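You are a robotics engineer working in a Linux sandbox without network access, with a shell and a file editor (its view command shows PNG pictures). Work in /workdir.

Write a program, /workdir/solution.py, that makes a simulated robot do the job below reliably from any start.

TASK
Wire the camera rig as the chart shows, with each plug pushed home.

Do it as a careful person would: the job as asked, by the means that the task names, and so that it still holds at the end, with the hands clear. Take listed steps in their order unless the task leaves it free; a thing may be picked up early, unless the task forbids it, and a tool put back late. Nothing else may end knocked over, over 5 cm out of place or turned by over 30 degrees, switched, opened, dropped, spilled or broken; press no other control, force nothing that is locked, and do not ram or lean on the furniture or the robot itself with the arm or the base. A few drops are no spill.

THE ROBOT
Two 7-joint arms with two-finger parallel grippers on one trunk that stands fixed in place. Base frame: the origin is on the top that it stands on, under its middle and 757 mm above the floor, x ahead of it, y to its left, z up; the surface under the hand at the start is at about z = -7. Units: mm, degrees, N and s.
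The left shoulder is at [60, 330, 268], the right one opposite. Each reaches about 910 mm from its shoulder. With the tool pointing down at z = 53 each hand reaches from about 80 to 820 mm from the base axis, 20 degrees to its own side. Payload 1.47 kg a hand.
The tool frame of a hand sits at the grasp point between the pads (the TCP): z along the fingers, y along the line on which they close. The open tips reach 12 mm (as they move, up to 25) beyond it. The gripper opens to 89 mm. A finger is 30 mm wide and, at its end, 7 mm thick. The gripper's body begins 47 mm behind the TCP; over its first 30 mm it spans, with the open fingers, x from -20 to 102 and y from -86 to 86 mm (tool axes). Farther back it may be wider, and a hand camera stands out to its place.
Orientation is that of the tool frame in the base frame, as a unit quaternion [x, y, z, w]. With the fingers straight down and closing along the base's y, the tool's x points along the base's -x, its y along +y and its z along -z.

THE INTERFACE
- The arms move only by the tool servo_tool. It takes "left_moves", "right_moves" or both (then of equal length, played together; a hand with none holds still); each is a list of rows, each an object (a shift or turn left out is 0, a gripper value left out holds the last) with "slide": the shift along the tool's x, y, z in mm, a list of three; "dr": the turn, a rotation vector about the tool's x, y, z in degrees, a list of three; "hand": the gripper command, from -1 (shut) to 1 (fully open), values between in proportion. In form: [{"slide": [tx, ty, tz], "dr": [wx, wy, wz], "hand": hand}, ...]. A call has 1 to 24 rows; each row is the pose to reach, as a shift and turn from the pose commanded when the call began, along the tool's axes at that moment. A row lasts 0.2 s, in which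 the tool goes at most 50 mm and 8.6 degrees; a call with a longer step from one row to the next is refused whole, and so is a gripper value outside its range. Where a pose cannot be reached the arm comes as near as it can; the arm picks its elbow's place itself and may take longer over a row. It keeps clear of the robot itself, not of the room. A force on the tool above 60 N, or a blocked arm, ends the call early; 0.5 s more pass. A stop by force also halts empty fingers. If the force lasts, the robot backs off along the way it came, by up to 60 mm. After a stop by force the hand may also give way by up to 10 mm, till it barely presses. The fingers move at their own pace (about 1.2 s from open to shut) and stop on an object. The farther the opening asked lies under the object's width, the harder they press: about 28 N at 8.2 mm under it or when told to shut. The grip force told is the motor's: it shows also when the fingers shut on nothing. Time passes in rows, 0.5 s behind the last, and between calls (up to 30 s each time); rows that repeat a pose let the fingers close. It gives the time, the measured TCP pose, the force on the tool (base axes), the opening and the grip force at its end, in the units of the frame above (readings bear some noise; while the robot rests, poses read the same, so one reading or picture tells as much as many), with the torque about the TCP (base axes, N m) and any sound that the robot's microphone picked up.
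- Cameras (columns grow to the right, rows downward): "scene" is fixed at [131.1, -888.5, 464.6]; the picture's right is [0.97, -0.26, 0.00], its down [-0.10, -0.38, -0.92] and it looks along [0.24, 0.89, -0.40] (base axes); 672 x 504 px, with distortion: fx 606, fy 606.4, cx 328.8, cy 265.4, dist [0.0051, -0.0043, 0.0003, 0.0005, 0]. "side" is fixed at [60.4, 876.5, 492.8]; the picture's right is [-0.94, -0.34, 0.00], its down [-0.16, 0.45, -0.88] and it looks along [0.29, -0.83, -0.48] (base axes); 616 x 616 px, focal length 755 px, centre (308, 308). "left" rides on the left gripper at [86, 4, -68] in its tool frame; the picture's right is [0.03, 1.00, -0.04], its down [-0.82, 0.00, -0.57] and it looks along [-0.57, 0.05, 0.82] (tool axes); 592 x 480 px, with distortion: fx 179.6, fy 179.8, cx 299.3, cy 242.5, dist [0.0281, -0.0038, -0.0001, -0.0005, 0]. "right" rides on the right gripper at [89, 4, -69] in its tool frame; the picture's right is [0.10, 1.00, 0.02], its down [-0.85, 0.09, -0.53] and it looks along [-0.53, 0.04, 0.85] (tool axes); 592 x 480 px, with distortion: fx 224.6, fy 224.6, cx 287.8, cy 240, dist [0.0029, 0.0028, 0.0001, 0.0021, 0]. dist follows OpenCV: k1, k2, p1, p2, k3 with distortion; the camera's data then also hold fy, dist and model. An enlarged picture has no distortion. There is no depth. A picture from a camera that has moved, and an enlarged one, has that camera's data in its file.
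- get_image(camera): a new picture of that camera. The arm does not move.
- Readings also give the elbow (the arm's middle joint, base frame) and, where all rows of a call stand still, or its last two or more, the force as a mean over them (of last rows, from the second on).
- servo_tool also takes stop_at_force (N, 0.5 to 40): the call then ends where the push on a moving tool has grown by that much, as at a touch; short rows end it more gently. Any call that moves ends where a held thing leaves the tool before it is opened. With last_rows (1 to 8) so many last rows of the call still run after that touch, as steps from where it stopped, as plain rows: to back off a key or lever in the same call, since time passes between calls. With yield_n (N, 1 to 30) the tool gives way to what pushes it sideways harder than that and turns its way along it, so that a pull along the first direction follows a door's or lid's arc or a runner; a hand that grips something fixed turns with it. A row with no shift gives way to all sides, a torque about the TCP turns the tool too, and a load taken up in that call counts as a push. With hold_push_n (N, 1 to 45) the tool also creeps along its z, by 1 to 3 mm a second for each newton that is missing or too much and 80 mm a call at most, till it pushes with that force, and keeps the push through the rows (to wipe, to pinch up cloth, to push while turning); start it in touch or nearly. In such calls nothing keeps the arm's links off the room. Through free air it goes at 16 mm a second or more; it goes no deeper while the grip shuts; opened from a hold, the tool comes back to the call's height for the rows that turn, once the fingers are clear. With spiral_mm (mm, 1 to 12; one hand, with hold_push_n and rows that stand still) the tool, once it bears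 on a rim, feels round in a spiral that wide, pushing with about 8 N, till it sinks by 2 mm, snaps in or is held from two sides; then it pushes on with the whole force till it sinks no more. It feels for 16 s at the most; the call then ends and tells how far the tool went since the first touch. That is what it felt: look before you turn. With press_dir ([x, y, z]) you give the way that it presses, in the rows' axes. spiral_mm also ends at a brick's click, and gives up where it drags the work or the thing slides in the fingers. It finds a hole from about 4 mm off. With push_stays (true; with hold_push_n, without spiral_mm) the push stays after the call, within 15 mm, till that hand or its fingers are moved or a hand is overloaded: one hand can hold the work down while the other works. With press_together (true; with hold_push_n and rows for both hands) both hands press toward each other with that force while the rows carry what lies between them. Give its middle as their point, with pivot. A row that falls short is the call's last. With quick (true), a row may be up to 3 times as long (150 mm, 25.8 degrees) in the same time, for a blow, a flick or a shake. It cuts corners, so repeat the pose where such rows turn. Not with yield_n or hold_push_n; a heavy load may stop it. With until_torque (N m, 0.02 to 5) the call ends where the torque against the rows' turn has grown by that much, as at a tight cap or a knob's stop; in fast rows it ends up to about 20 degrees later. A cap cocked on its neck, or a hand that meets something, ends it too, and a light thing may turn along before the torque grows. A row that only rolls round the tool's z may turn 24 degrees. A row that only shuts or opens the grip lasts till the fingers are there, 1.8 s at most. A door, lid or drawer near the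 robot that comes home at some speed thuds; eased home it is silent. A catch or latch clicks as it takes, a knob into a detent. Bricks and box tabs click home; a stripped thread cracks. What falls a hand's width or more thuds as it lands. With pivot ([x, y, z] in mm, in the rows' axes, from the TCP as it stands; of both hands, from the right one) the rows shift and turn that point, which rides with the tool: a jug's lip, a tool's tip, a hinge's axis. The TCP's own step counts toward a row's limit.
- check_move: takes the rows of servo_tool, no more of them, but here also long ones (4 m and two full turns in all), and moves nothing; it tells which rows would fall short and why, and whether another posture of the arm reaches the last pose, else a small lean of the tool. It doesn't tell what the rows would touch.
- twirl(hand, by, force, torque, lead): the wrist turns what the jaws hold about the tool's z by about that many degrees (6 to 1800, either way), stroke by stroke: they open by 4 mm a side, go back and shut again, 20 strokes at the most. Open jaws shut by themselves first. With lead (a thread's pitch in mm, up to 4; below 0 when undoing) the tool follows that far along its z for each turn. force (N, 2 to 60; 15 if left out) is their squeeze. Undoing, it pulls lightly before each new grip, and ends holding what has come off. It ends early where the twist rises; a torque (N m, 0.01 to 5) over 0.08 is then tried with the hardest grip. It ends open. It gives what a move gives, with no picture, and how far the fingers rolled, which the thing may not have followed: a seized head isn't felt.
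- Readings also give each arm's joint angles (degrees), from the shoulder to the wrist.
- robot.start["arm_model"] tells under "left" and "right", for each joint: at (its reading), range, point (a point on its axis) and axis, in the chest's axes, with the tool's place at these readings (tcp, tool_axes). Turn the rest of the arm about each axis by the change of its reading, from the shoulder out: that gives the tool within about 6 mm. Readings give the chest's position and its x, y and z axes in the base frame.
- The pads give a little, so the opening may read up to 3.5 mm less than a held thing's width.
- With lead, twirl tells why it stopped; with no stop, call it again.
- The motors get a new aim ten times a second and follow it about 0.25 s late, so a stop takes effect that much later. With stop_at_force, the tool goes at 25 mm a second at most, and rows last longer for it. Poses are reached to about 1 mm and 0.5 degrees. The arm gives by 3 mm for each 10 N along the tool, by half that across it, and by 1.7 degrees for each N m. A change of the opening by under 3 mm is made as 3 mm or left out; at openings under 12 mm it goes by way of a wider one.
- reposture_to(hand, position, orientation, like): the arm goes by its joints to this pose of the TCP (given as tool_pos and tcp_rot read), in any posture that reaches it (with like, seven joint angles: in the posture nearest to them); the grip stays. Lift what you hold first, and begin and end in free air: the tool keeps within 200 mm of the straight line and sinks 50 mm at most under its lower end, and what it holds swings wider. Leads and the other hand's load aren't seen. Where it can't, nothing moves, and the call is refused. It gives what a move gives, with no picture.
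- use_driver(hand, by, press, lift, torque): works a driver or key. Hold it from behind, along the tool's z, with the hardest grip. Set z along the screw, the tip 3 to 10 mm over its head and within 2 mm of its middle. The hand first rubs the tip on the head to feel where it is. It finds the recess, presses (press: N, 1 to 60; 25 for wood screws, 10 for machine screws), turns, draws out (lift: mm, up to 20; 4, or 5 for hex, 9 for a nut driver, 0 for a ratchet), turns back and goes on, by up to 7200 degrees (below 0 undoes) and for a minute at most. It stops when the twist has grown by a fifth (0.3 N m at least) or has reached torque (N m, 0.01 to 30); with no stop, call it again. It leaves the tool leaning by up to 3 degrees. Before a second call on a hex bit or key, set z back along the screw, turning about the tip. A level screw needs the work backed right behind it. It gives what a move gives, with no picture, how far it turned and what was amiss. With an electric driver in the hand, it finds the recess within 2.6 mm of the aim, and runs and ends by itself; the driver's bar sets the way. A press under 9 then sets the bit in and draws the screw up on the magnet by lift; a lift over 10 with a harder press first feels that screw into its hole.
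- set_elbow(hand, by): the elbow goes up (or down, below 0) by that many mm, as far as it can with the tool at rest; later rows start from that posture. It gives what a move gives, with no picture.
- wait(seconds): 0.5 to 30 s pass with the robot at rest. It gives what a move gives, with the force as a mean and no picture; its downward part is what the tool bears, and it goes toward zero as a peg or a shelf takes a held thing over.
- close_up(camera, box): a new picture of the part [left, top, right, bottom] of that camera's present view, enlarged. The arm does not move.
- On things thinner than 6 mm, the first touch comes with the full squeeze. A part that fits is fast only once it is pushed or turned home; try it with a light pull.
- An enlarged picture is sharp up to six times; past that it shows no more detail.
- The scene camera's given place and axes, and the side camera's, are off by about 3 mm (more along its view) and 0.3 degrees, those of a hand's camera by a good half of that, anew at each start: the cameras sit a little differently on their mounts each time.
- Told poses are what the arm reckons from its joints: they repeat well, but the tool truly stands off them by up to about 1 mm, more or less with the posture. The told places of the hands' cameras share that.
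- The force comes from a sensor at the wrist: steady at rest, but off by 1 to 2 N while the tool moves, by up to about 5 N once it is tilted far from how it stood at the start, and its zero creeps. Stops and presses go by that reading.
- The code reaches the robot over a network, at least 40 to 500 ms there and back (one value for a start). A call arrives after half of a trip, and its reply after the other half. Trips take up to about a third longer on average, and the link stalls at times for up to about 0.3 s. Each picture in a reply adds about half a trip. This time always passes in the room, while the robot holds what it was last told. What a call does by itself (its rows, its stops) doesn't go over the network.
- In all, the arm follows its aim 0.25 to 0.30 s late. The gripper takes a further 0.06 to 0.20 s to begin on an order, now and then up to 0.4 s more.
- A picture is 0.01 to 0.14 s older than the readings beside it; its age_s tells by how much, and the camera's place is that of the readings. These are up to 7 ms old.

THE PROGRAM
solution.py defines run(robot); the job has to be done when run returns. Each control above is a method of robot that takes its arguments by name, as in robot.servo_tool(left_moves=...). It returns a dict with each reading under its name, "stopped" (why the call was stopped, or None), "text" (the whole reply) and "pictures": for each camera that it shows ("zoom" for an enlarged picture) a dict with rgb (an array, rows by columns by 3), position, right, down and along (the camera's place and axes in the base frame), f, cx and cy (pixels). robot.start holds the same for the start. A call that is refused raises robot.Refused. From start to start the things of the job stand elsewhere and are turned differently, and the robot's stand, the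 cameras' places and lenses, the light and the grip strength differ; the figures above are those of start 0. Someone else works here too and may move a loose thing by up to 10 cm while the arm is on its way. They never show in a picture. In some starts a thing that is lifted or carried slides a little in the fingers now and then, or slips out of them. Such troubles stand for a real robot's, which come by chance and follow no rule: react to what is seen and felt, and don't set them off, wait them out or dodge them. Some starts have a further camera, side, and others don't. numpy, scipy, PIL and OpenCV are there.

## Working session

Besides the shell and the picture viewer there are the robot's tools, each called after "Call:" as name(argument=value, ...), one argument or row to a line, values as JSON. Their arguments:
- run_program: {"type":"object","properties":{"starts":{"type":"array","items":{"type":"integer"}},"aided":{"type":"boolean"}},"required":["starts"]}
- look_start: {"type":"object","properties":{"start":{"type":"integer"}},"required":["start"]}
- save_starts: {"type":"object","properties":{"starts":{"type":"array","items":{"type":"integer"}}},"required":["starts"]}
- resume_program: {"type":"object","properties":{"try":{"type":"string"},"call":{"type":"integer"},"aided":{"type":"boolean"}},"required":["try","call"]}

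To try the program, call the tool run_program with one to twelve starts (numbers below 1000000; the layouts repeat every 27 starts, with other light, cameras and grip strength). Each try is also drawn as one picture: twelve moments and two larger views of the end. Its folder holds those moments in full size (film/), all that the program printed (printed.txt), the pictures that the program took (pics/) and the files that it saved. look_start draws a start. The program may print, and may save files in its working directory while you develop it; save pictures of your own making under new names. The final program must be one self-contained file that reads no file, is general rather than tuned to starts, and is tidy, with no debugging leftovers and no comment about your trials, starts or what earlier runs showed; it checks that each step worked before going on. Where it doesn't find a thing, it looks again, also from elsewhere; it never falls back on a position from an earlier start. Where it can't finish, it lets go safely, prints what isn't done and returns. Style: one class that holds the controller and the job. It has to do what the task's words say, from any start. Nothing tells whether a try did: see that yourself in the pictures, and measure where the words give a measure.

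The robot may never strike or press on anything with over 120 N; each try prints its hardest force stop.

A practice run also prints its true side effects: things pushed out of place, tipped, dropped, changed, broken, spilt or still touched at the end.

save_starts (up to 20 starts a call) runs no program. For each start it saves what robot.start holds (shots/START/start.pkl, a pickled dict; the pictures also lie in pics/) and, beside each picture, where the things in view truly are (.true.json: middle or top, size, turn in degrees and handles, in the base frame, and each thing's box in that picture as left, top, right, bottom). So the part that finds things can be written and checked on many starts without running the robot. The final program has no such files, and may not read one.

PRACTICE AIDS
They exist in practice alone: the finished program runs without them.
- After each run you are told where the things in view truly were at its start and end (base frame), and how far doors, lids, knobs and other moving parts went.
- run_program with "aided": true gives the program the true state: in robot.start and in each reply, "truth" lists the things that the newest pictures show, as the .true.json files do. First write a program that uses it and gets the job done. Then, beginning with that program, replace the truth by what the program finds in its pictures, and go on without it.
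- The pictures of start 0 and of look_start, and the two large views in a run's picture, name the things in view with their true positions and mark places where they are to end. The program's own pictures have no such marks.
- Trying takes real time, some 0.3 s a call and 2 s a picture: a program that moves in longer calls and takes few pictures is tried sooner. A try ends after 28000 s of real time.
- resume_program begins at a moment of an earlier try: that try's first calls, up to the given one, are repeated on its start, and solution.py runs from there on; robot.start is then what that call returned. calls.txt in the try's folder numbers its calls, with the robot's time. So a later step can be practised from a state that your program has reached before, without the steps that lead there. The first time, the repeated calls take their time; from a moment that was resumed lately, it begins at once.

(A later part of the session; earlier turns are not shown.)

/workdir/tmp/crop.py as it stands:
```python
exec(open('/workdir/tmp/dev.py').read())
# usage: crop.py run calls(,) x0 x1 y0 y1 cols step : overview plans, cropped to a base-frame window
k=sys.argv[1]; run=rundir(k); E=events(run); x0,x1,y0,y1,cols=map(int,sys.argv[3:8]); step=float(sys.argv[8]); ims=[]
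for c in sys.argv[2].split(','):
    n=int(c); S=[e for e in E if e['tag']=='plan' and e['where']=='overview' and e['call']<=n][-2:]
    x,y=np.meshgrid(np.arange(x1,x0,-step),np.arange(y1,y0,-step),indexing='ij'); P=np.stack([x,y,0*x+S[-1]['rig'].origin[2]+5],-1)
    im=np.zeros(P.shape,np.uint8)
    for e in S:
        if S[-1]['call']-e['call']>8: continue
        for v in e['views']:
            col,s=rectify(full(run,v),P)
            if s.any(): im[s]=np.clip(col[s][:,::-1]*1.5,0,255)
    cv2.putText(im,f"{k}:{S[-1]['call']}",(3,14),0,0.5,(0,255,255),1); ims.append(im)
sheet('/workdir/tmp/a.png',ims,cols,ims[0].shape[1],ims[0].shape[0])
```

Call:
run_program(
  starts=[248,275,302,329,149,176,159,186,158,157,110,127],
)

```text
start 248: the program ran to its end; ended at 1130 s after 551 calls; force stops 0; side effects: none; picture: runs/029_start248/film.png
truly, at the start (base frame, mm): red lead middle [288.0, 182.0, -3.0]; red plug middle [399.0, 264.0, 0.0], turned -72.0 degrees; red plug middle [425.0, 180.0, 0.0], turned -72.0 degrees; blue lead middle [227.0, 275.0, -3.0]; blue plug middle [269.0, 403.0, 0.0], turned -49.0 degrees; blue plug middle [358.0, 306.0, 0.0], turned -35.0 degrees; black lead middle [294.0, 52.0, -2.0]; black plug middle [443.0, 107.0, 0.0], turned -79.0 degrees; black plug middle [363.0, 36.0, 0.0], turned -51.0 degrees; green lead middle [308.0, -255.0, -3.0]; green plug middle [437.0, -237.0, 0.0], turned -62.0 degrees; green plug middle [396.0, -159.0, 0.0], turned -62.0 degrees; white lead middle [275.0, 41.0, 0.0]; white plug middle [364.0, -47.0, 0.0], turned -97.0 degrees; white plug middle [415.0, 79.0, 0.0], turned -91.0 degrees; yellow lead middle [266.0, -408.0, -3.0]
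truly, at the end (base frame, mm): red lead middle [378.0, 247.0, 12.0]; red plug middle [460.0, 418.0, 26.0], turned -86.0 degrees; red plug middle [477.0, 131.0, 26.0], turned -86.0 degrees; blue lead middle [356.0, 198.0, 11.0]; blue plug middle [456.0, 323.0, 26.0], turned -86.0 degrees; blue plug middle [469.0, 89.0, 26.0], turned -87.0 degrees; black lead middle [414.0, 75.0, 16.0]; black plug middle [462.0, 227.0, 26.0], turned -83.0 degrees; black plug middle [473.0, 49.0, 26.0], turned -86.0 degrees; green lead middle [383.0, -95.0, 8.0]; green plug middle [488.0, -172.0, 26.0], turned -84.0 degrees; green plug middle [476.0, 7.0, 26.0], turned -84.0 degrees; white lead middle [392.0, -133.0, 9.0]; white plug middle [493.0, -266.0, 26.0], turned -87.0 degrees; white plug middle [478.0, -32.0, 27.0], turned -88.0 degrees; yellow lead middle [395.0, -221.0, 10.0]
All twelve plugs are home.

start 275: the program ran to its end; ended at 1091 s after 562 calls; force stops 0; side effects: none; picture: runs/029_start275/film.png
truly, at the start (base frame, mm): red lead middle [288.0, 182.0, -3.0]; red plug middle [399.0, 264.0, 0.0], turned -72.0 degrees; red plug middle [425.0, 180.0, 0.0], turned -72.0 degrees; blue lead middle [228.0, 275.0, -3.0]; blue plug middle [270.0, 403.0, 0.0], turned -46.0 degrees; blue plug middle [360.0, 308.0, 0.0], turned -38.0 degrees; black lead middle [294.0, 51.0, -2.0]; black plug middle [440.0, 104.0, 0.0], turned -80.0 degrees; black plug middle [376.0, 25.0, 0.0], turned -63.0 degrees; green lead middle [308.0, -255.0, -3.0]; green plug middle [437.0, -237.0, 0.0], turned -62.0 degrees; green plug middle [396.0, -159.0, 0.0], turned -62.0 degrees; white lead middle [277.0, 40.0, 0.0]; white plug middle [371.0, -50.0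, 0.0], turned -106.0 degrees; white plug middle [414.0, 79.0, 0.0], turned -91.0 degrees; yellow lead middle [266.0, -407.0, -3.0]
truly, at the end (base frame, mm): red lead middle [379.0, 246.0, 12.0]; red plug middle [460.0, 418.0, 26.0], turned -86.0 degrees; red plug middle [478.0, 131.0, 26.0], turned -86.0 degrees; blue lead middle [358.0, 208.0, 12.0]; blue plug middle [456.0, 323.0, 26.0], turned -86.0 degrees; blue plug middle [471.0, 89.0, 26.0], turned -86.0 degrees; black lead middle [412.0, 73.0, 21.0]; black plug middle [461.0, 227.0, 26.0], turned -82.0 degrees; black plug middle [473.0, 49.0, 25.0], turned -86.0 degrees; green lead middle [368.0, -90.0, 6.0]; green plug middle [489.0, -171.0, 26.0], turned -87.0 degrees; green plug middle [477.0, 8.0, 26.0], turned -86.0 degrees; white lead middle [387.0, -135.0, 15.0]; white plug middle [492.0, -265.0, 26.0], turned -90.0 degrees; white plug middle [478.0, -32.0, 27.0], turned -87.0 degrees; yellow lead middle [397.0, -213.0, 15.0]
All twelve plugs are home.

start 302: the program ran to its end; ended at 1208 s after 546 calls; force stops 0; side effects: none; picture: runs/029_start302/film.png
truly, at the start (base frame, mm): red lead middle [288.0, 182.0, -3.0]; red plug middle [399.0, 264.0, 0.0], turned -72.0 degrees; red plug middle [425.0, 180.0, 0.0], turned -72.0 degrees; blue lead middle [228.0, 274.0, -3.0]; blue plug middle [270.0, 403.0, 0.0], turned -45.0 degrees; blue plug middle [359.0, 309.0, 0.0], turned -37.0 degrees; black lead middle [295.0, 51.0, -2.0]; black plug middle [442.0, 106.0, 0.0], turned -79.0 degrees; black plug middle [372.0, 29.0, 0.0], turned -59.0 degrees; green lead middle [308.0, -255.0, -3.0]; green plug middle [437.0, -237.0, 0.0], turned -62.0 degrees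; green plug middle [396.0, -159.0, 0.0], turned -62.0 degrees; white lead middle [277.0, 40.0, 0.0]; white plug middle [370.0, -50.0, 0.0], turned -104.0 degrees; white plug middle [414.0, 79.0, 0.0], turned -91.0 degrees; yellow lead middle [266.0, -407.0, -3.0]
truly, at the end (base frame, mm): red lead middle [369.0, 258.0, 10.0]; red plug middle [459.0, 418.0, 26.0], turned -86.0 degrees; red plug middle [476.0, 131.0, 26.0], turned -86.0 degrees; blue lead middle [357.0, 198.0, 11.0]; blue plug middle [456.0, 323.0, 26.0], turned -86.0 degrees; blue plug middle [470.0, 90.0, 27.0], turned -87.0 degrees; black lead middle [416.0, 76.0, 17.0]; black plug middle [461.0, 227.0, 26.0], turned -84.0 degrees; black plug middle [473.0, 49.0, 25.0], turned -86.0 degrees; green lead middle [368.0, -89.0, 5.0]; green plug middle [488.0, -170.0, 26.0], turned -88.0 degrees; green plug middle [477.0, 8.0, 26.0], turned -86.0 degrees; white lead middle [393.0, -135.0, 12.0]; white plug middle [493.0, -265.0, 26.0], turned -87.0 degrees; white plug middle [478.0, -32.0, 27.0], turned -87.0 degrees; yellow lead middle [395.0, -220.0, 10.0]
All twelve plugs are home.

start 329: the program ran to its end; ended at 1140 s after 533 calls; force stops 0; side effects: none; picture: runs/029_start329/film.png
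truly, at the start (base frame, mm): red lead middle [288.0, 182.0, -3.0]; red plug middle [399.0, 263.0, 0.0], turned -72.0 degrees; red plug middle [426.0, 180.0, 0.0], turned -72.0 degrees; blue lead middle [228.0, 276.0, -3.0]; blue plug middle [270.0, 403.0, 0.0], turned -47.0 degrees; blue plug middle [359.0, 308.0, 0.0], turned -37.0 degrees; black lead middle [293.0, 51.0, -2.0]; black plug middle [439.0, 104.0, 0.0], turned -80.0 degrees; black plug middle [373.0, 28.0, 0.0], turned -60.0 degrees; green lead middle [308.0, -255.0, -3.0]; green plug middle [437.0, -237.0, 0.0], turned -62.0 degrees; green plug middle [396.0, -159.0, 0.0], turned -62.0 degrees; white lead middle [277.0, 40.0, 0.0]; white plug middle [370.0, -50.0, 0.0], turned -105.0 degrees; white plug middle [414.0, 78.0, 0.0], turned -91.0 degrees; yellow lead middle [266.0, -407.0, -3.0]
truly, at the end (base frame, mm): red lead middle [368.0, 254.0, 14.0]; red plug middle [459.0, 418.0, 26.0], turned -86.0 degrees; red plug middle [478.0, 131.0, 26.0], turned -86.0 degrees; blue lead middle [360.0, 215.0, 11.0]; blue plug middle [456.0, 323.0, 26.0], turned -86.0 degrees; blue plug middle [471.0, 90.0, 26.0], turned -87.0 degrees; black lead middle [398.0, 75.0, 16.0]; black plug middle [462.0, 227.0, 26.0], turned -83.0 degrees; black plug middle [473.0, 49.0, 26.0], turned -86.0 degrees; green lead middle [368.0, -92.0, 6.0]; green plug middle [489.0, -171.0, 26.0], turned -87.0 degrees; green plug middle [477.0, 8.0, 26.0], turned -86.0 degrees; white lead middle [407.0, -109.0, 18.0]; white plug middle [492.0, -265.0, 26.0], turned -89.0 degrees; white plug middle [478.0, -32.0, 27.0], turned -88.0 degrees; yellow lead middle [394.0, -220.0, 9.0]
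All twelve plugs are home.

start 149: the program ran to its end; ended at 1017 s after 512 calls; force stops 0; side effects: none; picture: runs/029_start149/film.png
truly, at the start (base frame, mm): red lead middle [352.0, 126.0, -7.0]; red plug middle [472.0, 117.0, -4.0], turned -114.0 degrees; red plug middle [470.0, 49.0, -4.0], turned -138.0 degrees; blue lead middle [359.0, 272.0, -7.0]; blue plug middle [481.0, 340.0, -4.0], turned -76.0 degrees; blue plug middle [476.0, 235.0, -4.0], turned -82.0 degrees; black lead middle [284.0, -33.0, -5.0]; black plug middle [412.0, 0.0, -4.0], turned -90.0 degrees; black plug middle [395.0, -45.0, -3.0], turned -78.0 degrees; green lead middle [235.0, -281.0, -7.0]; green plug middle [319.0, -329.0, -4.0], turned -87.0 degrees; green plug middle [368.0, -325.0, -4.0], turned -126.0 degrees; white lead middle [299.0, -81.0, -6.0]; white plug middle [424.0, -116.0, -4.0], turned -91.0 degrees; white plug middle [412.0, -76.0, -4.0], turned -105.0 degrees; yellow lead middle [206.0, -526.0, -7.0]
truly, at the end (base frame, mm): red lead middle [408.0, 101.0, 7.0]; red plug middle [531.0, 235.0, 23.0], turned -98.0 degrees; red plug middle [489.0, -46.0, 23.0], turned -99.0 degrees; blue lead middle [381.0, 43.0, 6.0]; blue plug middle [506.0, 141.0, 23.0], turned -95.0 degrees; blue plug middle [473.0, -86.0, 23.0], turned -99.0 degrees; black lead middle [366.0, -22.0, 4.0]; black plug middle [491.0, 48.0, 22.0], turned -98.0 degrees; black plug middle [466.0, -127.0, 23.0], turned -101.0 degrees; green lead middle [333.0, -242.0, 4.0]; green plug middle [436.0, -347.0, 23.0], turned -99.0 degrees; green plug middle [462.0, -171.0, 23.0], turned -98.0 degrees; white lead middle [330.0, -309.0, 6.0]; white plug middle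 [420.0, -441.0, 23.0], turned -99.0 degrees; white plug middle [454.0, -212.0, 23.0], turned -98.0 degrees; yellow lead middle [330.0, -377.0, 8.0]
All twelve plugs are home.

start 176: the program ran to its end; ended at 1162 s after 541 calls; force stops 0; side effects: none; picture: runs/029_start176/film.png
truly, at the start (base frame, mm): red lead middle [351.0, 126.0, -7.0]; red plug middle [473.0, 117.0, -4.0], turned -114.0 degrees; red plug middle [469.0, 51.0, -4.0], turned -139.0 degrees; blue lead middle [359.0, 270.0, -7.0]; blue plug middle [481.0, 340.0, -4.0], turned -76.0 degrees; blue plug middle [476.0, 235.0, -4.0], turned -80.0 degrees; black lead middle [284.0, -32.0, -5.0]; black plug middle [412.0, 0.0, -4.0], turned -90.0 degrees; black plug middle [395.0, -45.0, -3.0], turned -79.0 degrees; green lead middle [235.0, -281.0, -7.0]; green plug middle [319.0, -330.0, -4.0], turned -88.0 degrees; green plug middle [368.0, -325.0, -4.0], turned -126.0 degrees; white lead middle [299.0, -81.0, -6.0]; white plug middle [424.0, -116.0, -4.0], turned -91.0 degrees; white plug middle [412.0, -76.0, -4.0], turned -105.0 degrees; yellow lead middle [206.0, -526.0, -7.0]
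truly, at the end (base frame, mm): red lead middle [408.0, 102.0, 7.0]; red plug middle [531.0, 235.0, 23.0], turned -98.0 degrees; red plug middle [489.0, -46.0, 23.0], turned -99.0 degrees; blue lead middle [382.0, 44.0, 5.0]; blue plug middle [506.0, 143.0, 22.0], turned -98.0 degrees; blue plug middle [473.0, -86.0, 23.0], turned -99.0 degrees; black lead middle [367.0, -23.0, 4.0]; black plug middle [493.0, 48.0, 23.0], turned -98.0 degrees; black plug middle [467.0, -128.0, 23.0], turned -100.0 degrees; green lead middle [333.0, -243.0, 5.0]; green plug middle [436.0, -347.0, 23.0], turned -99.0 degrees; green plug middle [462.0, -171.0, 23.0], turned -98.0 degrees; white lead middle [330.0, -309.0, 6.0]; white plug middle [420.0, -441.0, 23.0], turned -99.0 degrees; white plug middle [454.0, -212.0, 23.0], turned -98.0 degrees; yellow lead middle [330.0, -378.0, 8.0]
All twelve plugs are home.

start 159: the program ran to its end; ended at 1258 s after 1105 calls; force stops 0; side effects: none; picture: runs/029_start159/film.png
truly, at the start (base frame, mm): red lead middle [273.0, 199.0, -6.0]; red plug middle [411.0, 203.0, -2.0], turned -107.0 degrees; red plug middle [385.0, 119.0, -2.0], turned -107.0 degrees; blue lead middle [330.0, 492.0, -6.0]; blue plug middle [449.0, 419.0, -2.0], turned -123.0 degrees; blue plug middle [345.0, 368.0, -2.0], turned -158.0 degrees; black lead middle [245.0, 115.0, -5.0]; black plug middle [317.0, 176.0, -2.0], turned -112.0 degrees; black plug middle [399.0, 60.0, -2.0], turned -95.0 degrees; green lead middle [143.0, -47.0, -6.0]; green plug middle [223.0, -127.0, -2.0], turned -95.0 degrees; green plug middle [291.0, -39.0, -2.0], turned -110.0 degrees; white lead middle [256.0, -43.0, -3.0]; white plug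 middle [368.0, -95.0, -2.0], turned -98.0 degrees; white plug middle [380.0, -8.0, -2.0], turned -98.0 degrees; yellow lead middle [88.0, -207.0, -6.0]
truly, at the end (base frame, mm): red lead middle [273.0, 199.0, -6.0]; red plug middle [411.0, 203.0, -2.0], turned -107.0 degrees; red plug middle [385.0, 119.0, -2.0], turned -107.0 degrees; blue lead middle [330.0, 492.0, -6.0]; blue plug middle [449.0, 419.0, -2.0], turned -123.0 degrees; blue plug middle [345.0, 368.0, -2.0], turned -158.0 degrees; black lead middle [347.0, 175.0, 8.0]; black plug middle [481.0, 231.0, 25.0], turned -105.0 degrees; black plug middle [435.0, 58.0, 25.0], turned -105.0 degrees; green lead middle [289.0, -58.0, 9.0]; green plug middle [381.0, -156.0, 25.0], turned -105.0 degrees; green plug middle [427.0, 16.0, 25.0], turned -104.0 degrees; white lead middle [116.0, -141.0, -3.0]; white plug middle [187.0, -159.0, -2.0], turned -78.0 degrees; white plug middle [230.0, -21.0, 0.0], turned -12.0 degrees; yellow lead middle [88.0, -207.0, -6.0]
Not done: no plug is home in STOP BUTTON, CAMERA A, CAMERA B, LOAD CELL, STOP, USB 1, USB 2, FORCE.

start 186: the program ran to its end; ended at 1185 s after 1124 calls; force stops 0; side effects: none; picture: runs/029_start186/film.png
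truly, at the start (base frame, mm): red lead middle [273.0, 199.0, -6.0]; red plug middle [411.0, 203.0, -2.0], turned -107.0 degrees; red plug middle [385.0, 119.0, -2.0], turned -107.0 degrees; blue lead middle [323.0, 488.0, -6.0]; blue plug middle [439.0, 414.0, -2.0], turned -125.0 degrees; blue plug middle [344.0, 368.0, -2.0], turned -152.0 degrees; black lead middle [252.0, 115.0, -5.0]; black plug middle [340.0, 186.0, -2.0], turned -97.0 degrees; black plug middle [397.0, 61.0, -2.0], turned -96.0 degrees; green lead middle [143.0, -46.0, -6.0]; green plug middle [225.0, -128.0, -2.0], turned -99.0 degrees; green plug middle [291.0, -39.0, -2.0], turned -108.0 degrees; white lead middle [256.0, -43.0, -3.0]; white plug middle [368.0, -95.0, -2.0], turned -98.0 degrees; white plug middle [380.0, -8.0, -2.0], turned -98.0 degrees; yellow lead middle [88.0, -207.0, -6.0]
truly, at the end (base frame, mm): red lead middle [273.0, 199.0, -6.0]; red plug middle [411.0, 203.0, -2.0], turned -107.0 degrees; red plug middle [385.0, 118.0, -2.0], turned -107.0 degrees; blue lead middle [323.0, 488.0, -6.0]; blue plug middle [439.0, 414.0, -2.0], turned -125.0 degrees; blue plug middle [344.0, 368.0, -2.0], turned -152.0 degrees; black lead middle [347.0, 175.0, 7.0]; black plug middle [481.0, 231.0, 24.0], turned -105.0 degrees; black plug middle [436.0, 58.0, 24.0], turned -105.0 degrees; green lead middle [289.0, -44.0, 10.0]; green plug middle [380.0, -156.0, 24.0], turned -105.0 degrees; green plug middle [427.0, 17.0, 25.0], turned -104.0 degrees; white lead middle [110.0, -162.0, -3.0]; white plug middle [199.0, -168.0, -2.0], turned -72.0 degrees; white plug middle [239.0, -72.0, -2.0], turned -66.0 degrees; yellow lead middle [88.0, -207.0, -6.0]
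Not done: no plug is home in STOP BUTTON, CAMERA A, CAMERA B, LOAD CELL, STOP, USB 1, USB 2, FORCE.

start 158: the program ran to its end; ended at 719 s after 361 calls; force stops 0; side effects: none; picture: runs/029_start158/film.png
truly, at the start (base frame, mm): red lead middle [257.0, 179.0, -5.0]; red plug middle [354.0, 250.0, -2.0], turned -70.0 degrees; red plug middle [403.0, 199.0, -2.0], turned -81.0 degrees; blue lead middle [232.0, 400.0, -5.0]; blue plug middle [339.0, 486.0, -2.0], turned -64.0 degrees; blue plug middle [361.0, 350.0, -2.0], turned -97.0 degrees; black lead middle [238.0, 58.0, -4.0]; black plug middle [338.0, 140.0, -2.0], turned -70.0 degrees; black plug middle [368.0, 57.0, -1.0], turned -72.0 degrees; green lead middle [236.0, -154.0, -5.0]; green plug middle [351.0, -191.0, -2.0], turned -55.0 degrees; green plug middle [355.0, -124.0, -2.0], turned -107.0 degrees; white lead middle [288.0, -14.0, -3.0]; white plug middle [407.0, -88.0, -2.0], turned -112.0 degrees; white plug middle [391.0, -28.0, -2.0], turned -124.0 degrees; yellow lead middle [266.0, -326.0, -5.0]
truly, at the end (base frame, mm): red lead middle [358.0, 272.0, 9.0]; red plug middle [452.0, 424.0, 25.0], turned -90.0 degrees; red plug middle [452.0, 141.0, 25.0], turned -90.0 degrees; blue lead middle [334.0, 211.0, 7.0]; blue plug middle [441.0, 328.0, 26.0], turned -90.0 degrees; blue plug middle [442.0, 98.0, 25.0], turned -91.0 degrees; black lead middle [327.0, 142.0, 6.0]; black plug middle [442.0, 233.0, 25.0], turned -89.0 degrees; black plug middle [442.0, 55.0, 25.0], turned -90.0 degrees; green lead middle [331.0, -89.0, 6.0]; green plug middle [444.0, -166.0, 25.0], turned -90.0 degrees; green plug middle [444.0, 12.0, 25.0], turned -89.0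 degrees; white lead middle [336.0, -133.0, 7.0]; white plug middle [442.0, -261.0, 25.0], turned -91.0 degrees; white plug middle [441.0, -30.0, 26.0], turned -92.0 degrees; yellow lead middle [344.0, -213.0, 10.0]
All twelve plugs are home.

start 157: the program ran to its end; ended at 1207 s after 577 calls; force stops 0; side effects: none; picture: runs/029_start157/film.png
truly, at the start (base frame, mm): red lead middle [256.0, 333.0, 2.0]; red plug middle [399.0, 267.0, 6.0], turned -148.0 degrees; red plug middle [289.0, 214.0, 6.0], turned -140.0 degrees; blue lead middle [226.0, 441.0, 2.0]; blue plug middle [347.0, 481.0, 5.0], turned -93.0 degrees; blue plug middle [348.0, 387.0, 5.0], turned -96.0 degrees; black lead middle [264.0, 86.0, 2.0]; black plug middle [380.0, 182.0, 6.0], turned -67.0 degrees; black plug middle [371.0, 65.0, 6.0], turned -59.0 degrees; green lead middle [349.0, -76.0, 2.0]; green plug middle [378.0, -173.0, 5.0], turned -142.0 degrees; green plug middle [452.0, -171.0, 5.0], turned -109.0 degrees; white lead middle [286.0, 5.0, 4.0]; white plug middle [414.0, -11.0, 6.0], turned -61.0 degrees; white plug middle [379.0, 114.0, 5.0], turned -59.0 degrees; yellow lead middle [318.0, -379.0, 2.0]
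truly, at the end (base frame, mm): red lead middle [321.0, 269.0, 18.0]; red plug middle [401.0, 434.0, 32.0], turned -80.0 degrees; red plug middle [449.0, 155.0, 32.0], turned -81.0 degrees; blue lead middle [324.0, 198.0, 12.0]; blue plug middle [407.0, 339.0, 32.0], turned -80.0 degrees; blue plug middle [446.0, 111.0, 32.0], turned -82.0 degrees; black lead middle [327.0, 139.0, 11.0]; black plug middle [423.0, 245.0, 32.0], turned -80.0 degrees; black plug middle [453.0, 69.0, 32.0], turned -81.0 degrees; green lead middle [364.0, -65.0, 12.0]; green plug middle [493.0, -149.0, 32.0], turned -81.0 degrees; green plug middle [463.0, 27.0, 32.0], turned -80.0 degrees; white lead middle [380.0, -144.0, 15.0]; white plug middle [507.0, -243.0, 32.0], turned -80.0 degrees; white plug middle [468.0, -15.0, 32.0], turned -80.0 degrees; yellow lead middle [406.0, -217.0, 17.0]
All twelve plugs are home.

start 110: the program ran to its end; ended at 1073 s after 528 calls; force stops 0; side effects: none; picture: runs/029_start110/film.png
truly, at the start (base frame, mm): red lead middle [283.0, 318.0, -4.0]; red plug middle [404.0, 258.0, -1.0], turned -133.0 degrees; red plug middle [346.0, 196.0, -1.0], turned -136.0 degrees; blue lead middle [255.0, 387.0, -4.0]; blue plug middle [370.0, 432.0, -1.0], turned -84.0 degrees; blue plug middle [380.0, 348.0, 0.0], turned -93.0 degrees; black lead middle [322.0, 163.0, -5.0]; black plug middle [479.0, 135.0, -1.0], turned -98.0 degrees; black plug middle [347.0, 60.0, -1.0], turned -142.0 degrees; green lead middle [224.0, -126.0, -2.0]; green plug middle [310.0, -243.0, -1.0], turned -130.0 degrees; green plug middle [328.0, -158.0, -1.0], turned -139.0 degrees; white lead middle [252.0, -57.0, -4.0]; white plug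 middle [360.0, -89.0, -1.0], turned -79.0 degrees; white plug middle [383.0, -11.0, -1.0], turned -89.0 degrees; yellow lead middle [131.0, -105.0, -1.0]
truly, at the end (base frame, mm): red lead middle [426.0, 259.0, 7.0]; red plug middle [558.0, 388.0, 25.0], turned -102.0 degrees; red plug middle [496.0, 106.0, 25.0], turned -102.0 degrees; blue lead middle [405.0, 214.0, 11.0]; blue plug middle [527.0, 298.0, 25.0], turned -103.0 degrees; blue plug middle [478.0, 69.0, 25.0], turned -103.0 degrees; black lead middle [375.0, 133.0, 5.0]; black plug middle [507.0, 204.0, 24.0], turned -101.0 degrees; black plug middle [469.0, 30.0, 24.0], turned -103.0 degrees; green lead middle [341.0, -123.0, 9.0]; green plug middle [424.0, -187.0, 25.0], turned -102.0 degrees; green plug middle [462.0, -12.0, 25.0], turned -100.0 degrees; white lead middle [326.0, -146.0, 6.0]; white plug middle [402.0, -279.0, 25.0], turned -103.0 degrees; white plug middle [452.0, -51.0, 24.0], turned -102.0 degrees; yellow lead middle [323.0, -214.0, 13.0]
All twelve plugs are home.

start 127: the program ran to its end; ended at 1298 s after 519 calls; force stops 0; side effects: none; picture: runs/029_start127/film.png
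truly, at the start (base frame, mm): red lead middle [389.0, 369.0, -2.0]; red plug middle [526.0, 369.0, 1.0], turned -109.0 degrees; red plug middle [500.0, 285.0, 1.0], turned -109.0 degrees; blue lead middle [328.0, 448.0, -2.0]; blue plug middle [443.0, 508.0, 1.0], turned -84.0 degrees; blue plug middle [454.0, 416.0, 1.0], turned -80.0 degrees; black lead middle [334.0, 156.0, -3.0]; black plug middle [462.0, 147.0, 1.0], turned -113.0 degrees; black plug middle [427.0, 66.0, 1.0], turned -113.0 degrees; green lead middle [275.0, 16.0, -2.0]; green plug middle [327.0, -103.0, 1.0], turned -138.0 degrees; green plug middle [392.0, -44.0, 1.0], turned -135.0 degrees; white lead middle [291.0, 104.0, -1.0]; white plug middle [392.0, 32.0, 1.0], turned -103.0 degrees; white plug middle [422.0, 110.0, 1.0], turned -103.0 degrees; yellow lead middle [183.0, -196.0, -3.0]
truly, at the end (base frame, mm): red lead middle [472.0, 365.0, 9.0]; red plug middle [611.0, 488.0, 27.0], turned -104.0 degrees; red plug middle [537.0, 213.0, 27.0], turned -105.0 degrees; blue lead middle [449.0, 325.0, 11.0]; blue plug middle [577.0, 399.0, 28.0], turned -105.0 degrees; blue plug middle [517.0, 175.0, 27.0], turned -107.0 degrees; black lead middle [433.0, 190.0, 10.0]; black plug middle [552.0, 306.0, 27.0], turned -103.0 degrees; black plug middle [505.0, 134.0, 27.0], turned -103.0 degrees; green lead middle [375.0, 2.0, 6.0]; green plug middle [451.0, -79.0, 27.0], turned -106.0 degrees; green plug middle [496.0, 93.0, 27.0], turned -104.0 degrees; white lead middle [354.0, -41.0, 11.0]; white plug middle [424.0, -171.0, 27.0], turned -105.0 degrees; white plug middle [484.0, 53.0, 26.0], turned -105.0 degrees; yellow lead middle [346.0, -95.0, 11.0]
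All twelve plugs are home.
```

```bash
cd /workdir && for s in 159 186; do n=$(grep -n "< grip" runs/029_start$s/log.txt | tail -1 | cut -d: -f1); sed -n "$((n-8)),$((n+34))p" runs/029_start$s/log.txt | grep -v free_place | sed -E "s/'stop_at_force': //; s/, / /g; s/ +/ /g" | cut -c1-230; echo; done
```

```text
[203 384] . l 6 [82.1 -146.4 142.3] F [0.0 0.2 -0.7] w 20.0 0.0 J [45 10 44 123 -10 50 -48] left hand out of reach approached as far as the arm can: row 1 (row 1: the arm would meet the other arm; shor
[204 385] . l 6 [82.1 -146.4 142.3] F [0.2 0.5 -0.7] w 20.0 0.1 J [45 10 44 123 -10 50 -48] left hand out of reach approached as far as the arm can: row 1 (row 1: the arm would meet the other arm; shor
[205 386] . l 2 [100.1 -96.3 141.5] F [0.1 0.5 -0.7] w 20.0 0.1 J [40 -2 44 134 2 48 -64]
[206 386] landing 0 [0. 0. 0.] 9.0
[208 389] . l 1 [100.0 -96.3 141.3] F [0.0 0.5 -0.6] w 17.2 0.1 J [40 -2 44 134 2 48 -64]
[209 391] . l 5 [99.5 -95.2 38.4] F [-0.1 0.3 -0.5] w 17.2 0.1 J [44 16 39 137 -19 32 -44]
[210 393] . l 9 {4.0} [99.7 -96.4 16.8] F [0.1 0.3 -0.4] w 17.2 0.2 J [47 20 36 137 -24 29 -40]
[211 395] . l 1 [99.7 -96.3 16.7] F [0.3 0.2 -0.6] w 3.6 27.9 J [47 20 36 137 -24 29 -40]
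[211 395] < grip True
[211 395] < fetch {hand=left grip=[ 99.5 -96.2 16.6 37. 0. 0. ] part=cord direct=False roll=0.00 back_out=0 behind=76.30 drag=True cost=11.00 slide=0.00}
[212 399] . l 8 {6.0} [47.6 -154.4 26.1] F [0.5 0.5 -0.7] w 3.6 27.8 J [58 27 33 124 -25 36 -24]
[213 401] . l 1 [47.5 -154.2 26.1] F [0.1 0.5 -0.7] w 19.6 0.0 J [58 27 33 124 -25 36 -24]
[214 406] . l 17 {np.float64(6.0)} [46.8 -153.6 127.3] F [-0.2 0.0 -0.6] w 19.6 0.1 J [52 13 42 122 -12 49 -33] left hand out of reach approached as far as the arm can: row 10 (row 10: the arm would meet the other arm; sh
[215 407] . l 22 [46.8 -153.5 127.1] F [-0.2 0.2 -0.7] w 19.6 0.0 J [52 13 41 122 -12 49 -33] left hand out of reach approached as far as the arm can: row 1 (row 1: the arm would meet the other arm; shor
[216 408] . l 22 [46.8 -153.5 127.2] F [-0.1 0.4 -0.7] w 19.6 0.1 J [52 13 41 122 -12 49 -33] left hand out of reach approached as far as the arm can: row 1 (row 1: the arm would meet the other arm; shor
[217 409] . l 22 [46.8 -153.5 127.2] F [0.1 0.5 -0.7] w 19.6 0.1 J [52 13 41 122 -12 49 -33] left hand out of reach approached as far as the arm can: row 1 (row 1: the arm would meet the other arm; shor
[220 412] . l 14 [46.8 -153.5 127.2] F [-0.3 0.1 -0.8] w 19.6 0.1 J [52 13 41 122 -12 49 -33] left hand out of reach approached as far as the arm can: row 1 (row 1: the arm would meet the other arm; shor
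[221 413] . l 14 [46.8 -153.6 127.2] F [-0.3 0.3 -0.8] w 19.6 0.1 J [52 13 41 122 -12 49 -33] left hand out of reach approached as far as the arm can: row 1 (row 1: the arm would meet the other arm; shor
[222 414] . l 14 [46.8 -153.6 127.2] F [-0.2 0.3 -1.1] w 19.6 0.1 J [52 13 41 122 -12 49 -33] left hand out of reach approached as far as the arm can: row 1 (row 1: the arm would meet the other arm; shor
[225 416] . l 22 [46.8 -153.5 127.2] F [0.0 0.2 -0.8] w 19.6 0.1 J [52 13 41 122 -12 49 -33] left hand out of reach approached as far as the arm can: row 1 (row 1: the arm would meet the other arm; shor
[226 417] . l 22 [46.8 -153.5 127.2] F [-0.4 0.2 -0.7] w 19.6 0.1 J [52 13 41 122 -12 49 -33] left hand out of reach approached as far as the arm can: row 1 (row 1: the arm would meet the other arm; shor
[227 418] . l 22 [46.8 -153.5 127.2] F [0.1 0.3 -0.8] w 19.6 0.1 J [52 13 41 122 -12 49 -33] left hand out of reach approached as far as the arm can: row 1 (row 1: the arm would meet the other arm; shor
[230 421] . l 11 [46.8 -153.6 127.2] F [-0.2 0.3 -0.6] w 19.6 0.0 J [52 13 41 122 -12 49 -33] left hand out of reach approached as far as the arm can: row 1 (row 1: the arm would meet the other arm; shor
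[231 422] . l 11 [46.8 -153.5 127.2] F [-0.1 0.2 -0.8] w 19.6 0.0 J [52 13 41 122 -12 49 -33] left hand out of reach approached as far as the arm can: row 1 (row 1: the arm would meet the other arm; shor
[232 423] . l 11 [46.8 -153.5 127.2] F [-0.3 0.1 -0.5] w 19.6 0.0 J [52 13 41 122 -12 49 -33] left hand out of reach approached as far as the arm can: row 1 (row 1: the arm would meet the other arm; shor
[235 426] . l 22 [46.8 -153.5 127.2] F [0.0 0.2 -0.6] w 19.6 0.1 J [52 13 41 122 -12 49 -33] left hand out of reach approached as far as the arm can: row 1 (row 1: the arm would meet the other arm; shor
[236 427] . l 22 [46.8 -153.6 127.2] F [-0.2 0.1 -0.6] w 19.6 0.1 J [52 13 41 122 -12 49 -33] left hand out of reach approached as far as the arm can: row 1 (row 1: the arm would meet the other arm; shor
[237 428] . l 22 [46.8 -153.5 127.2] F [0.1 0.0 -0.9] w 19.6 0.0 J [52 13 41 122 -12 49 -33] left hand out of reach approached as far as the arm can: row 1 (row 1: the arm would meet the other arm; shor
[240 430] . l 20 [46.8 -153.5 127.2] F [-0.3 0.3 -0.8] w 19.6 0.0 J [52 13 41 122 -12 49 -33] left hand out of reach approached as far as the arm can: row 1 (row 1: the arm would meet the other arm; shor
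[241 431] . l 20 [46.8 -153.5 127.2] F [0.0 0.3 -0.8] w 19.6 0.0 J [52 13 41 122 -12 49 -33] left hand out of reach approached as far as the arm can: row 1 (row 1: the arm would meet the other arm; shor
[242 432] . l 20 [46.8 -153.5 127.2] F [0.0 0.3 -0.7] w 19.6 0.0 J [52 13 41 122 -12 49 -33] left hand out of reach approached as far as the arm can: row 1 (row 1: the arm would meet the other arm; shor
[244 432] < hidden_plugs []
[244 432] < hidden_plugs []
[244 432] < hidden_plugs []
[244 432] < hidden_plugs []
[244 432] < hidden_plugs []
[244 432] < hidden_plugs []
[244 432] < search []
[244 432] > wire [red]
[245 435] . l 14 [46.8 -153.5 127.2] F [0.0 0.2 -1.0] w 19.6 0.1 J [52 13 41 122 -12 49 -33] left hand out of reach approached as far as the arm can: row 1 (row 1: the arm would meet the other arm; shor
[246 436] . l 14 [46.8 -153.6 127.2] F [0.0 0.1 -0.8] w 19.6 0.0 J [52 13 41 122 -12 49 -33] left hand out of reach approached as far as the arm can: row 1 (row 1: the arm would meet the other arm; shor
[247 437] . l 14 [46.8 -153.6 127.2] F [0.0 0.2 -1.0] w 19.6 0.1 J [52 13 41 122 -12 49 -33] left hand out of reach approached as far as the arm can: row 1 (row 1: the arm would meet the other arm; shor

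[222 405] . l 5 [74.7 -135.5 141.1] F [0.2 0.1 0.2] w 20.0 0.0 J [45 8 44 126 -7 49 -44] left hand out of reach approached as far as the arm can: row 1 (row 1: the arm would meet the other arm; shor
[223 406] . l 5 [74.7 -135.5 141.1] F [0.1 -0.1 0.1] w 20.0 0.0 J [45 8 44 126 -7 49 -44] left hand out of reach approached as far as the arm can: row 1 (row 1: the arm would meet the other arm; shor
[224 407] . l 2 [99.5 -77.6 142.4] F [0.2 0.1 0.0] w 20.0 0.0 J [41 -6 43 137 6 47 -58]
[225 407] landing 0 [0. 0. 0.] 9.0
[227 410] . l 1 [99.5 -77.8 142.4] F [0.2 -0.2 0.1] w 17.2 0.1 J [41 -6 43 137 6 47 -58]
[228 412] . l 5 [98.4 -77.9 37.7] F [0.2 -0.1 0.5] w 17.2 0.0 J [44 13 40 141 -17 30 -45]
[229 414] . l 9 {4.0} [99.7 -78.3 17.3] F [0.1 -0.1 0.1] w 17.2 0.1 J [46 17 36 141 -22 27 -42]
[230 416] . l 1 [99.6 -78.4 17.2] F [0.2 0.1 0.4] w 3.6 27.8 J [46 17 36 141 -22 27 -42]
[230 416] < grip True
[230 416] < fetch {hand=left grip=[ 99.1 -78.1 16.7 38. 0. 0. ] part=cord direct=False roll=0.00 back_out=0 behind=96.30 drag=True cost=11.51 slide=0.00}
[231 421] . l 11 {6.0} [51.9 -167.0 27.1] F [0.3 0.0 0.2] w 3.6 28.5 J [71 25 20 122 -15 35 -20]
[232 423] . l 1 [52.4 -167.0 27.2] F [0.2 0.2 0.0] w 19.6 0.0 J [71 25 20 122 -15 35 -20]
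[233 426] . l 17 {np.float64(6.0)} [52.5 -166.4 82.1] F [0.2 -0.1 0.1] w 19.6 0.1 J [68 18 23 121 -11 42 -23] left hand out of reach approached as far as the arm can: row 6 (row 6: the arm would meet the other arm; shor
[234 427] . l 22 [52.4 -166.3 81.8] F [0.1 0.0 0.1] w 19.6 0.1 J [68 18 23 121 -11 42 -23] left hand out of reach approached as far as the arm can: row 1 (row 1: the arm would meet the other arm; shor
[235 428] . l 22 [52.4 -166.4 81.9] F [0.1 0.0 0.0] w 19.6 0.1 J [68 18 23 121 -11 42 -23] left hand out of reach approached as far as the arm can: row 1 (row 1: the arm would meet the other arm; shor
[236 429] . l 22 [52.4 -166.4 81.9] F [0.1 0.0 0.1] w 19.6 0.1 J [68 18 23 121 -11 42 -23] left hand out of reach approached as far as the arm can: row 1 (row 1: the arm would meet the other arm; shor
[239 431] . l 15 [52.4 -166.4 81.9] F [0.1 0.0 0.1] w 19.6 0.0 J [68 18 23 121 -11 42 -23] left hand out of reach approached as far as the arm can: row 1 (row 1: the arm would meet the other arm; shor
[240 432] . l 15 [52.4 -166.4 81.9] F [0.2 0.0 0.2] w 19.6 0.1 J [68 18 23 121 -11 42 -23] left hand out of reach approached as far as the arm can: row 1 (row 1: the arm would meet the other arm; shor
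[241 433] . l 15 [52.4 -166.4 81.9] F [0.1 0.0 0.2] w 19.6 0.0 J [68 18 23 121 -11 42 -23] left hand out of reach approached as far as the arm can: row 1 (row 1: the arm would meet the other arm; shor
[244 435] . l 22 [52.4 -166.3 81.9] F [0.2 0.1 0.1] w 19.6 0.1 J [68 18 23 121 -11 42 -23] left hand out of reach approached as far as the arm can: row 1 (row 1: the arm would meet the other arm; shor
[245 436] . l 22 [52.4 -166.4 81.9] F [0.1 0.1 0.0] w 19.6 0.1 J [68 18 23 121 -11 42 -23] left hand out of reach approached as far as the arm can: row 1 (row 1: the arm would meet the other arm; shor
[246 437] . l 22 [52.4 -166.3 81.9] F [0.1 -0.1 0.1] w 19.6 0.0 J [68 18 23 121 -11 42 -23] left hand out of reach approached as far as the arm can: row 1 (row 1: the arm would meet the other arm; shor
[249 440] . l 13 [52.4 -166.4 81.9] F [0.1 0.0 -0.1] w 19.6 0.1 J [68 18 23 121 -11 42 -23] left hand out of reach approached as far as the arm can: row 1 (row 1: the arm would meet the other arm; shor
[250 441] . l 13 [52.4 -166.4 81.9] F [0.1 0.1 0.1] w 19.6 0.1 J [68 18 23 121 -11 42 -23] left hand out of reach approached as far as the arm can: row 1 (row 1: the arm would meet the other arm; shor
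[251 442] . l 13 [52.4 -166.4 81.9] F [0.0 0.2 0.1] w 19.6 0.0 J [68 18 23 121 -11 42 -23] left hand out of reach approached as far as the arm can: row 1 (row 1: the arm would meet the other arm; shor
[254 444] . l 22 [52.4 -166.4 81.9] F [0.0 0.2 0.0] w 19.6 0.0 J [68 18 23 121 -11 42 -23] left hand out of reach approached as far as the arm can: row 1 (row 1: the arm would meet the other arm; shor
[255 445] . l 22 [52.4 -166.4 81.9] F [0.1 0.1 0.3] w 19.6 0.1 J [68 18 23 121 -11 42 -23] left hand out of reach approached as far as the arm can: row 1 (row 1: the arm would meet the other arm; shor
[256 446] . l 22 [52.4 -166.4 81.9] F [0.1 0.0 0.1] w 19.6 0.0 J [68 18 23 121 -11 42 -23] left hand out of reach approached as far as the arm can: row 1 (row 1: the arm would meet the other arm; shor
[259 448] . l 21 [52.4 -166.4 81.9] F [0.0 0.0 0.1] w 19.6 0.1 J [68 18 23 121 -11 42 -23] left hand out of reach approached as far as the arm can: row 1 (row 1: the arm would meet the other arm; shor
[260 449] . l 21 [52.4 -166.4 81.9] F [0.2 0.0 0.1] w 19.6 0.1 J [68 18 23 121 -11 42 -23] left hand out of reach approached as far as the arm can: row 1 (row 1: the arm would meet the other arm; shor
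[261 450] . l 21 [52.4 -166.4 81.9] F [0.0 0.0 0.1] w 19.6 0.1 J [68 18 23 121 -11 42 -23] left hand out of reach approached as far as the arm can: row 1 (row 1: the arm would meet the other arm; shor
[263 450] < hidden_plugs []
[263 450] < hidden_plugs []
[263 450] < hidden_plugs []
[263 450] < hidden_plugs []
[263 450] < hidden_plugs []
[263 450] < hidden_plugs []
[263 450] < search []
[263 450] > wire [red]
[264 452] . l 15 [52.4 -166.4 81.9] F [0.2 0.0 0.1] w 19.6 0.0 J [68 18 23 121 -11 42 -23] left hand out of reach approached as far as the arm can: row 1 (row 1: the arm would meet the other arm; shor
[265 453] . l 15 [52.4 -166.4 81.9] F [0.2 0.1 0.1] w 19.6 0.1 J [68 18 23 121 -11 42 -23] left hand out of reach approached as far as the arm can: row 1 (row 1: the arm would meet the other arm; shor
[266 454] . l 15 [52.4 -166.4 81.9] F [0.1 0.1 0.1] w 19.6 0.0 J [68 18 23 121 -11 42 -23] left hand out of reach approached as far as the arm can: row 1 (row 1: the arm would meet the other arm; shor
```

```bash
cd /workdir && for s in 159 186; do awk -F'[][ ]' '$2<232' runs/029_start$s/log.txt | grep -E "< fetch|> wire|plug_in|\. r 0|\. r [0-9]+ +\[2[78].*-5[89]" | tail -16 | sed -E 's/middle=.*//; s/roll=.*back_out/bo/; s/ +/ /g; s/\{name.*//' | cut -c1-150; echo; done; python tmp/crop.py 29.159 125,150,172,198 20 460 -300 120 4 1.2
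```

```text
[50 89] < fetch {hand=left grip=[311.3 179.8 17.6 -21.4 0. 0. ] part=body direct=True bo=0 behind=0 drag=False cost=0.32 slide=0.00 
[60 124] > plug_in [{colour=black pose=[405.5 62.4 -2.2 -25.5 0. 0. ] score=1.21}, 
[72 145] < fetch {hand=left grip=[393.1 64.5 17.6 -24.6 0. 0. ] part=body direct=True bo=0 behind=0 drag=False cost=0.46 slide=0.00 
[85 180] > wire [green]
[89 189] > plug_in [{colour=green pose=[290. -39.2 -2.2 -19.2 0. 0. ] score=1.31}, 
[98 206] < fetch {hand=right grip=[282.2 -35.7 17.6 -20.2 0. 0. ] part=body direct=True bo=0 behind=0 drag=False cost=0.39 slide=0.00 
[115 242] > plug_in [{colour=green pose=[ 230.7 -131.2 -2.2 -54.7 0. 0. ] score=1.31}, 
[124 259] < fetch {hand=right grip=[ 225.9 -123.3 17.6 -55. 0. 0. ] part=body direct=True bo=0 behind=0 drag=False cost=0.33 slide=0.00 
[134 287] > wire [white]
[137 289] > plug_in [{colour=white pose=[388.7 -96.1 -2.2 2.5 0. 0. ] score=1.35}, 
[138 295] . r 13 [277.9, -590.4, 281.5] F [0.1, -0.1, 0.4] w 28.3 0.1 J [-7, -34, -34, 133, -19, 77, -152]
[145 310] < fetch {hand=left grip=[ 248.9 -122.5 16.6 -19.5 0. 0. ] part=cord direct=False bo=142.30 behind=146.30 drag=True cost=10.00 slide=0.00}
[178 350] > plug_in [{colour=white pose=[165.3 -60.3 -2.2 27. 0. 0. ] score=0.00}, 
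[197 375] . r 0 [278.1, -589.6, 281.0] F [-0.2, 0.0, 0.4] w 28.3 0.1 J [24, -54, -51, 131, -39, 90, -131]
[201 381] . r 0 [278.9, -589.5, 281.6] F [-0.2, -0.2, 0.2] w 28.3 0.0 J [38, -69, -52, 129, -50, 103, -121]
[211 395] < fetch {hand=left grip=[ 99.5 -96.2 16.6 37. 0. 0. ] part=cord direct=False bo=0 behind=76.30 drag=True cost=11.00 slide=0.00}

[43 77] > plug_in [{colour=black pose=[341.2 186.4 -2. -6.6 0. 0. ] score=1.24}, 
[52 92] < fetch {hand=left grip=[332.6 187.1 17.7 -6.9 0. 0. ] part=body direct=True bo=0 behind=0 drag=False cost=0.31 slide=0.00 
[67 133] > plug_in [{colour=black pose=[402.4 62.2 -2. -26.6 0. 0. ] score=1.21}, 
[79 153] < fetch {hand=left grip=[392.6 66.4 17.7 -26.3 0. 0. ] part=body direct=True bo=0 behind=0 drag=False cost=0.46 slide=0.00 
[95 196] > wire [green]
[99 204] > plug_in [{colour=green pose=[290.5 -38.3 -2. -17.5 0. 0. ] score=1.29}, 
[108 220] < fetch {hand=right grip=[282.1 -35.9 17.7 -18.1 0. 0. ] part=body direct=True bo=0 behind=0 drag=False cost=0.39 slide=0.00 
[126 256] > plug_in [{colour=green pose=[ 243.1 -140.8 -2. -56.8 0. 0. ] score=1.34}, 
[135 270] < fetch {hand=right grip=[ 238.6 -133.1 17.7 -57.2 0. 0. ] part=body direct=True bo=0 behind=0 drag=False cost=0.33 slide=0.00 
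[142 302] > wire [white]
[145 304] > plug_in [{colour=white pose=[387.8 -98.4 -2. 5.7 0. 0. ] score=1.30}, 
[146 310] . r 13 [279.5, -589.2, 278.7] F [0.0, -0.2, 0.0] w 28.3 0.0 J [-4, -35, -36, 133, -20, 77, -150]
[153 323] < fetch {hand=left grip=[ 247.1 -121.8 16.7 -21.3 0. 0. ] part=cord direct=False bo=142.30 behind=146.30 drag=True cost=9.99 slide=0.00}
[186 362] > plug_in [{colour=white pose=[185.1 -40.9 -2. 12. 0. 0. ] score=0.00}, 
[217 398] . r 0 [279.0, -589.1, 278.6] F [0.1, 0.0, -0.2] w 28.3 0.0 J [25, -55, -51, 131, -40, 90, -131]
[230 416] < fetch {hand=left grip=[ 99.1 -78.1 16.7 38. 0. 0. ] part=cord direct=False bo=0 behind=96.30 drag=True cost=11.51 slide=0.00}
```

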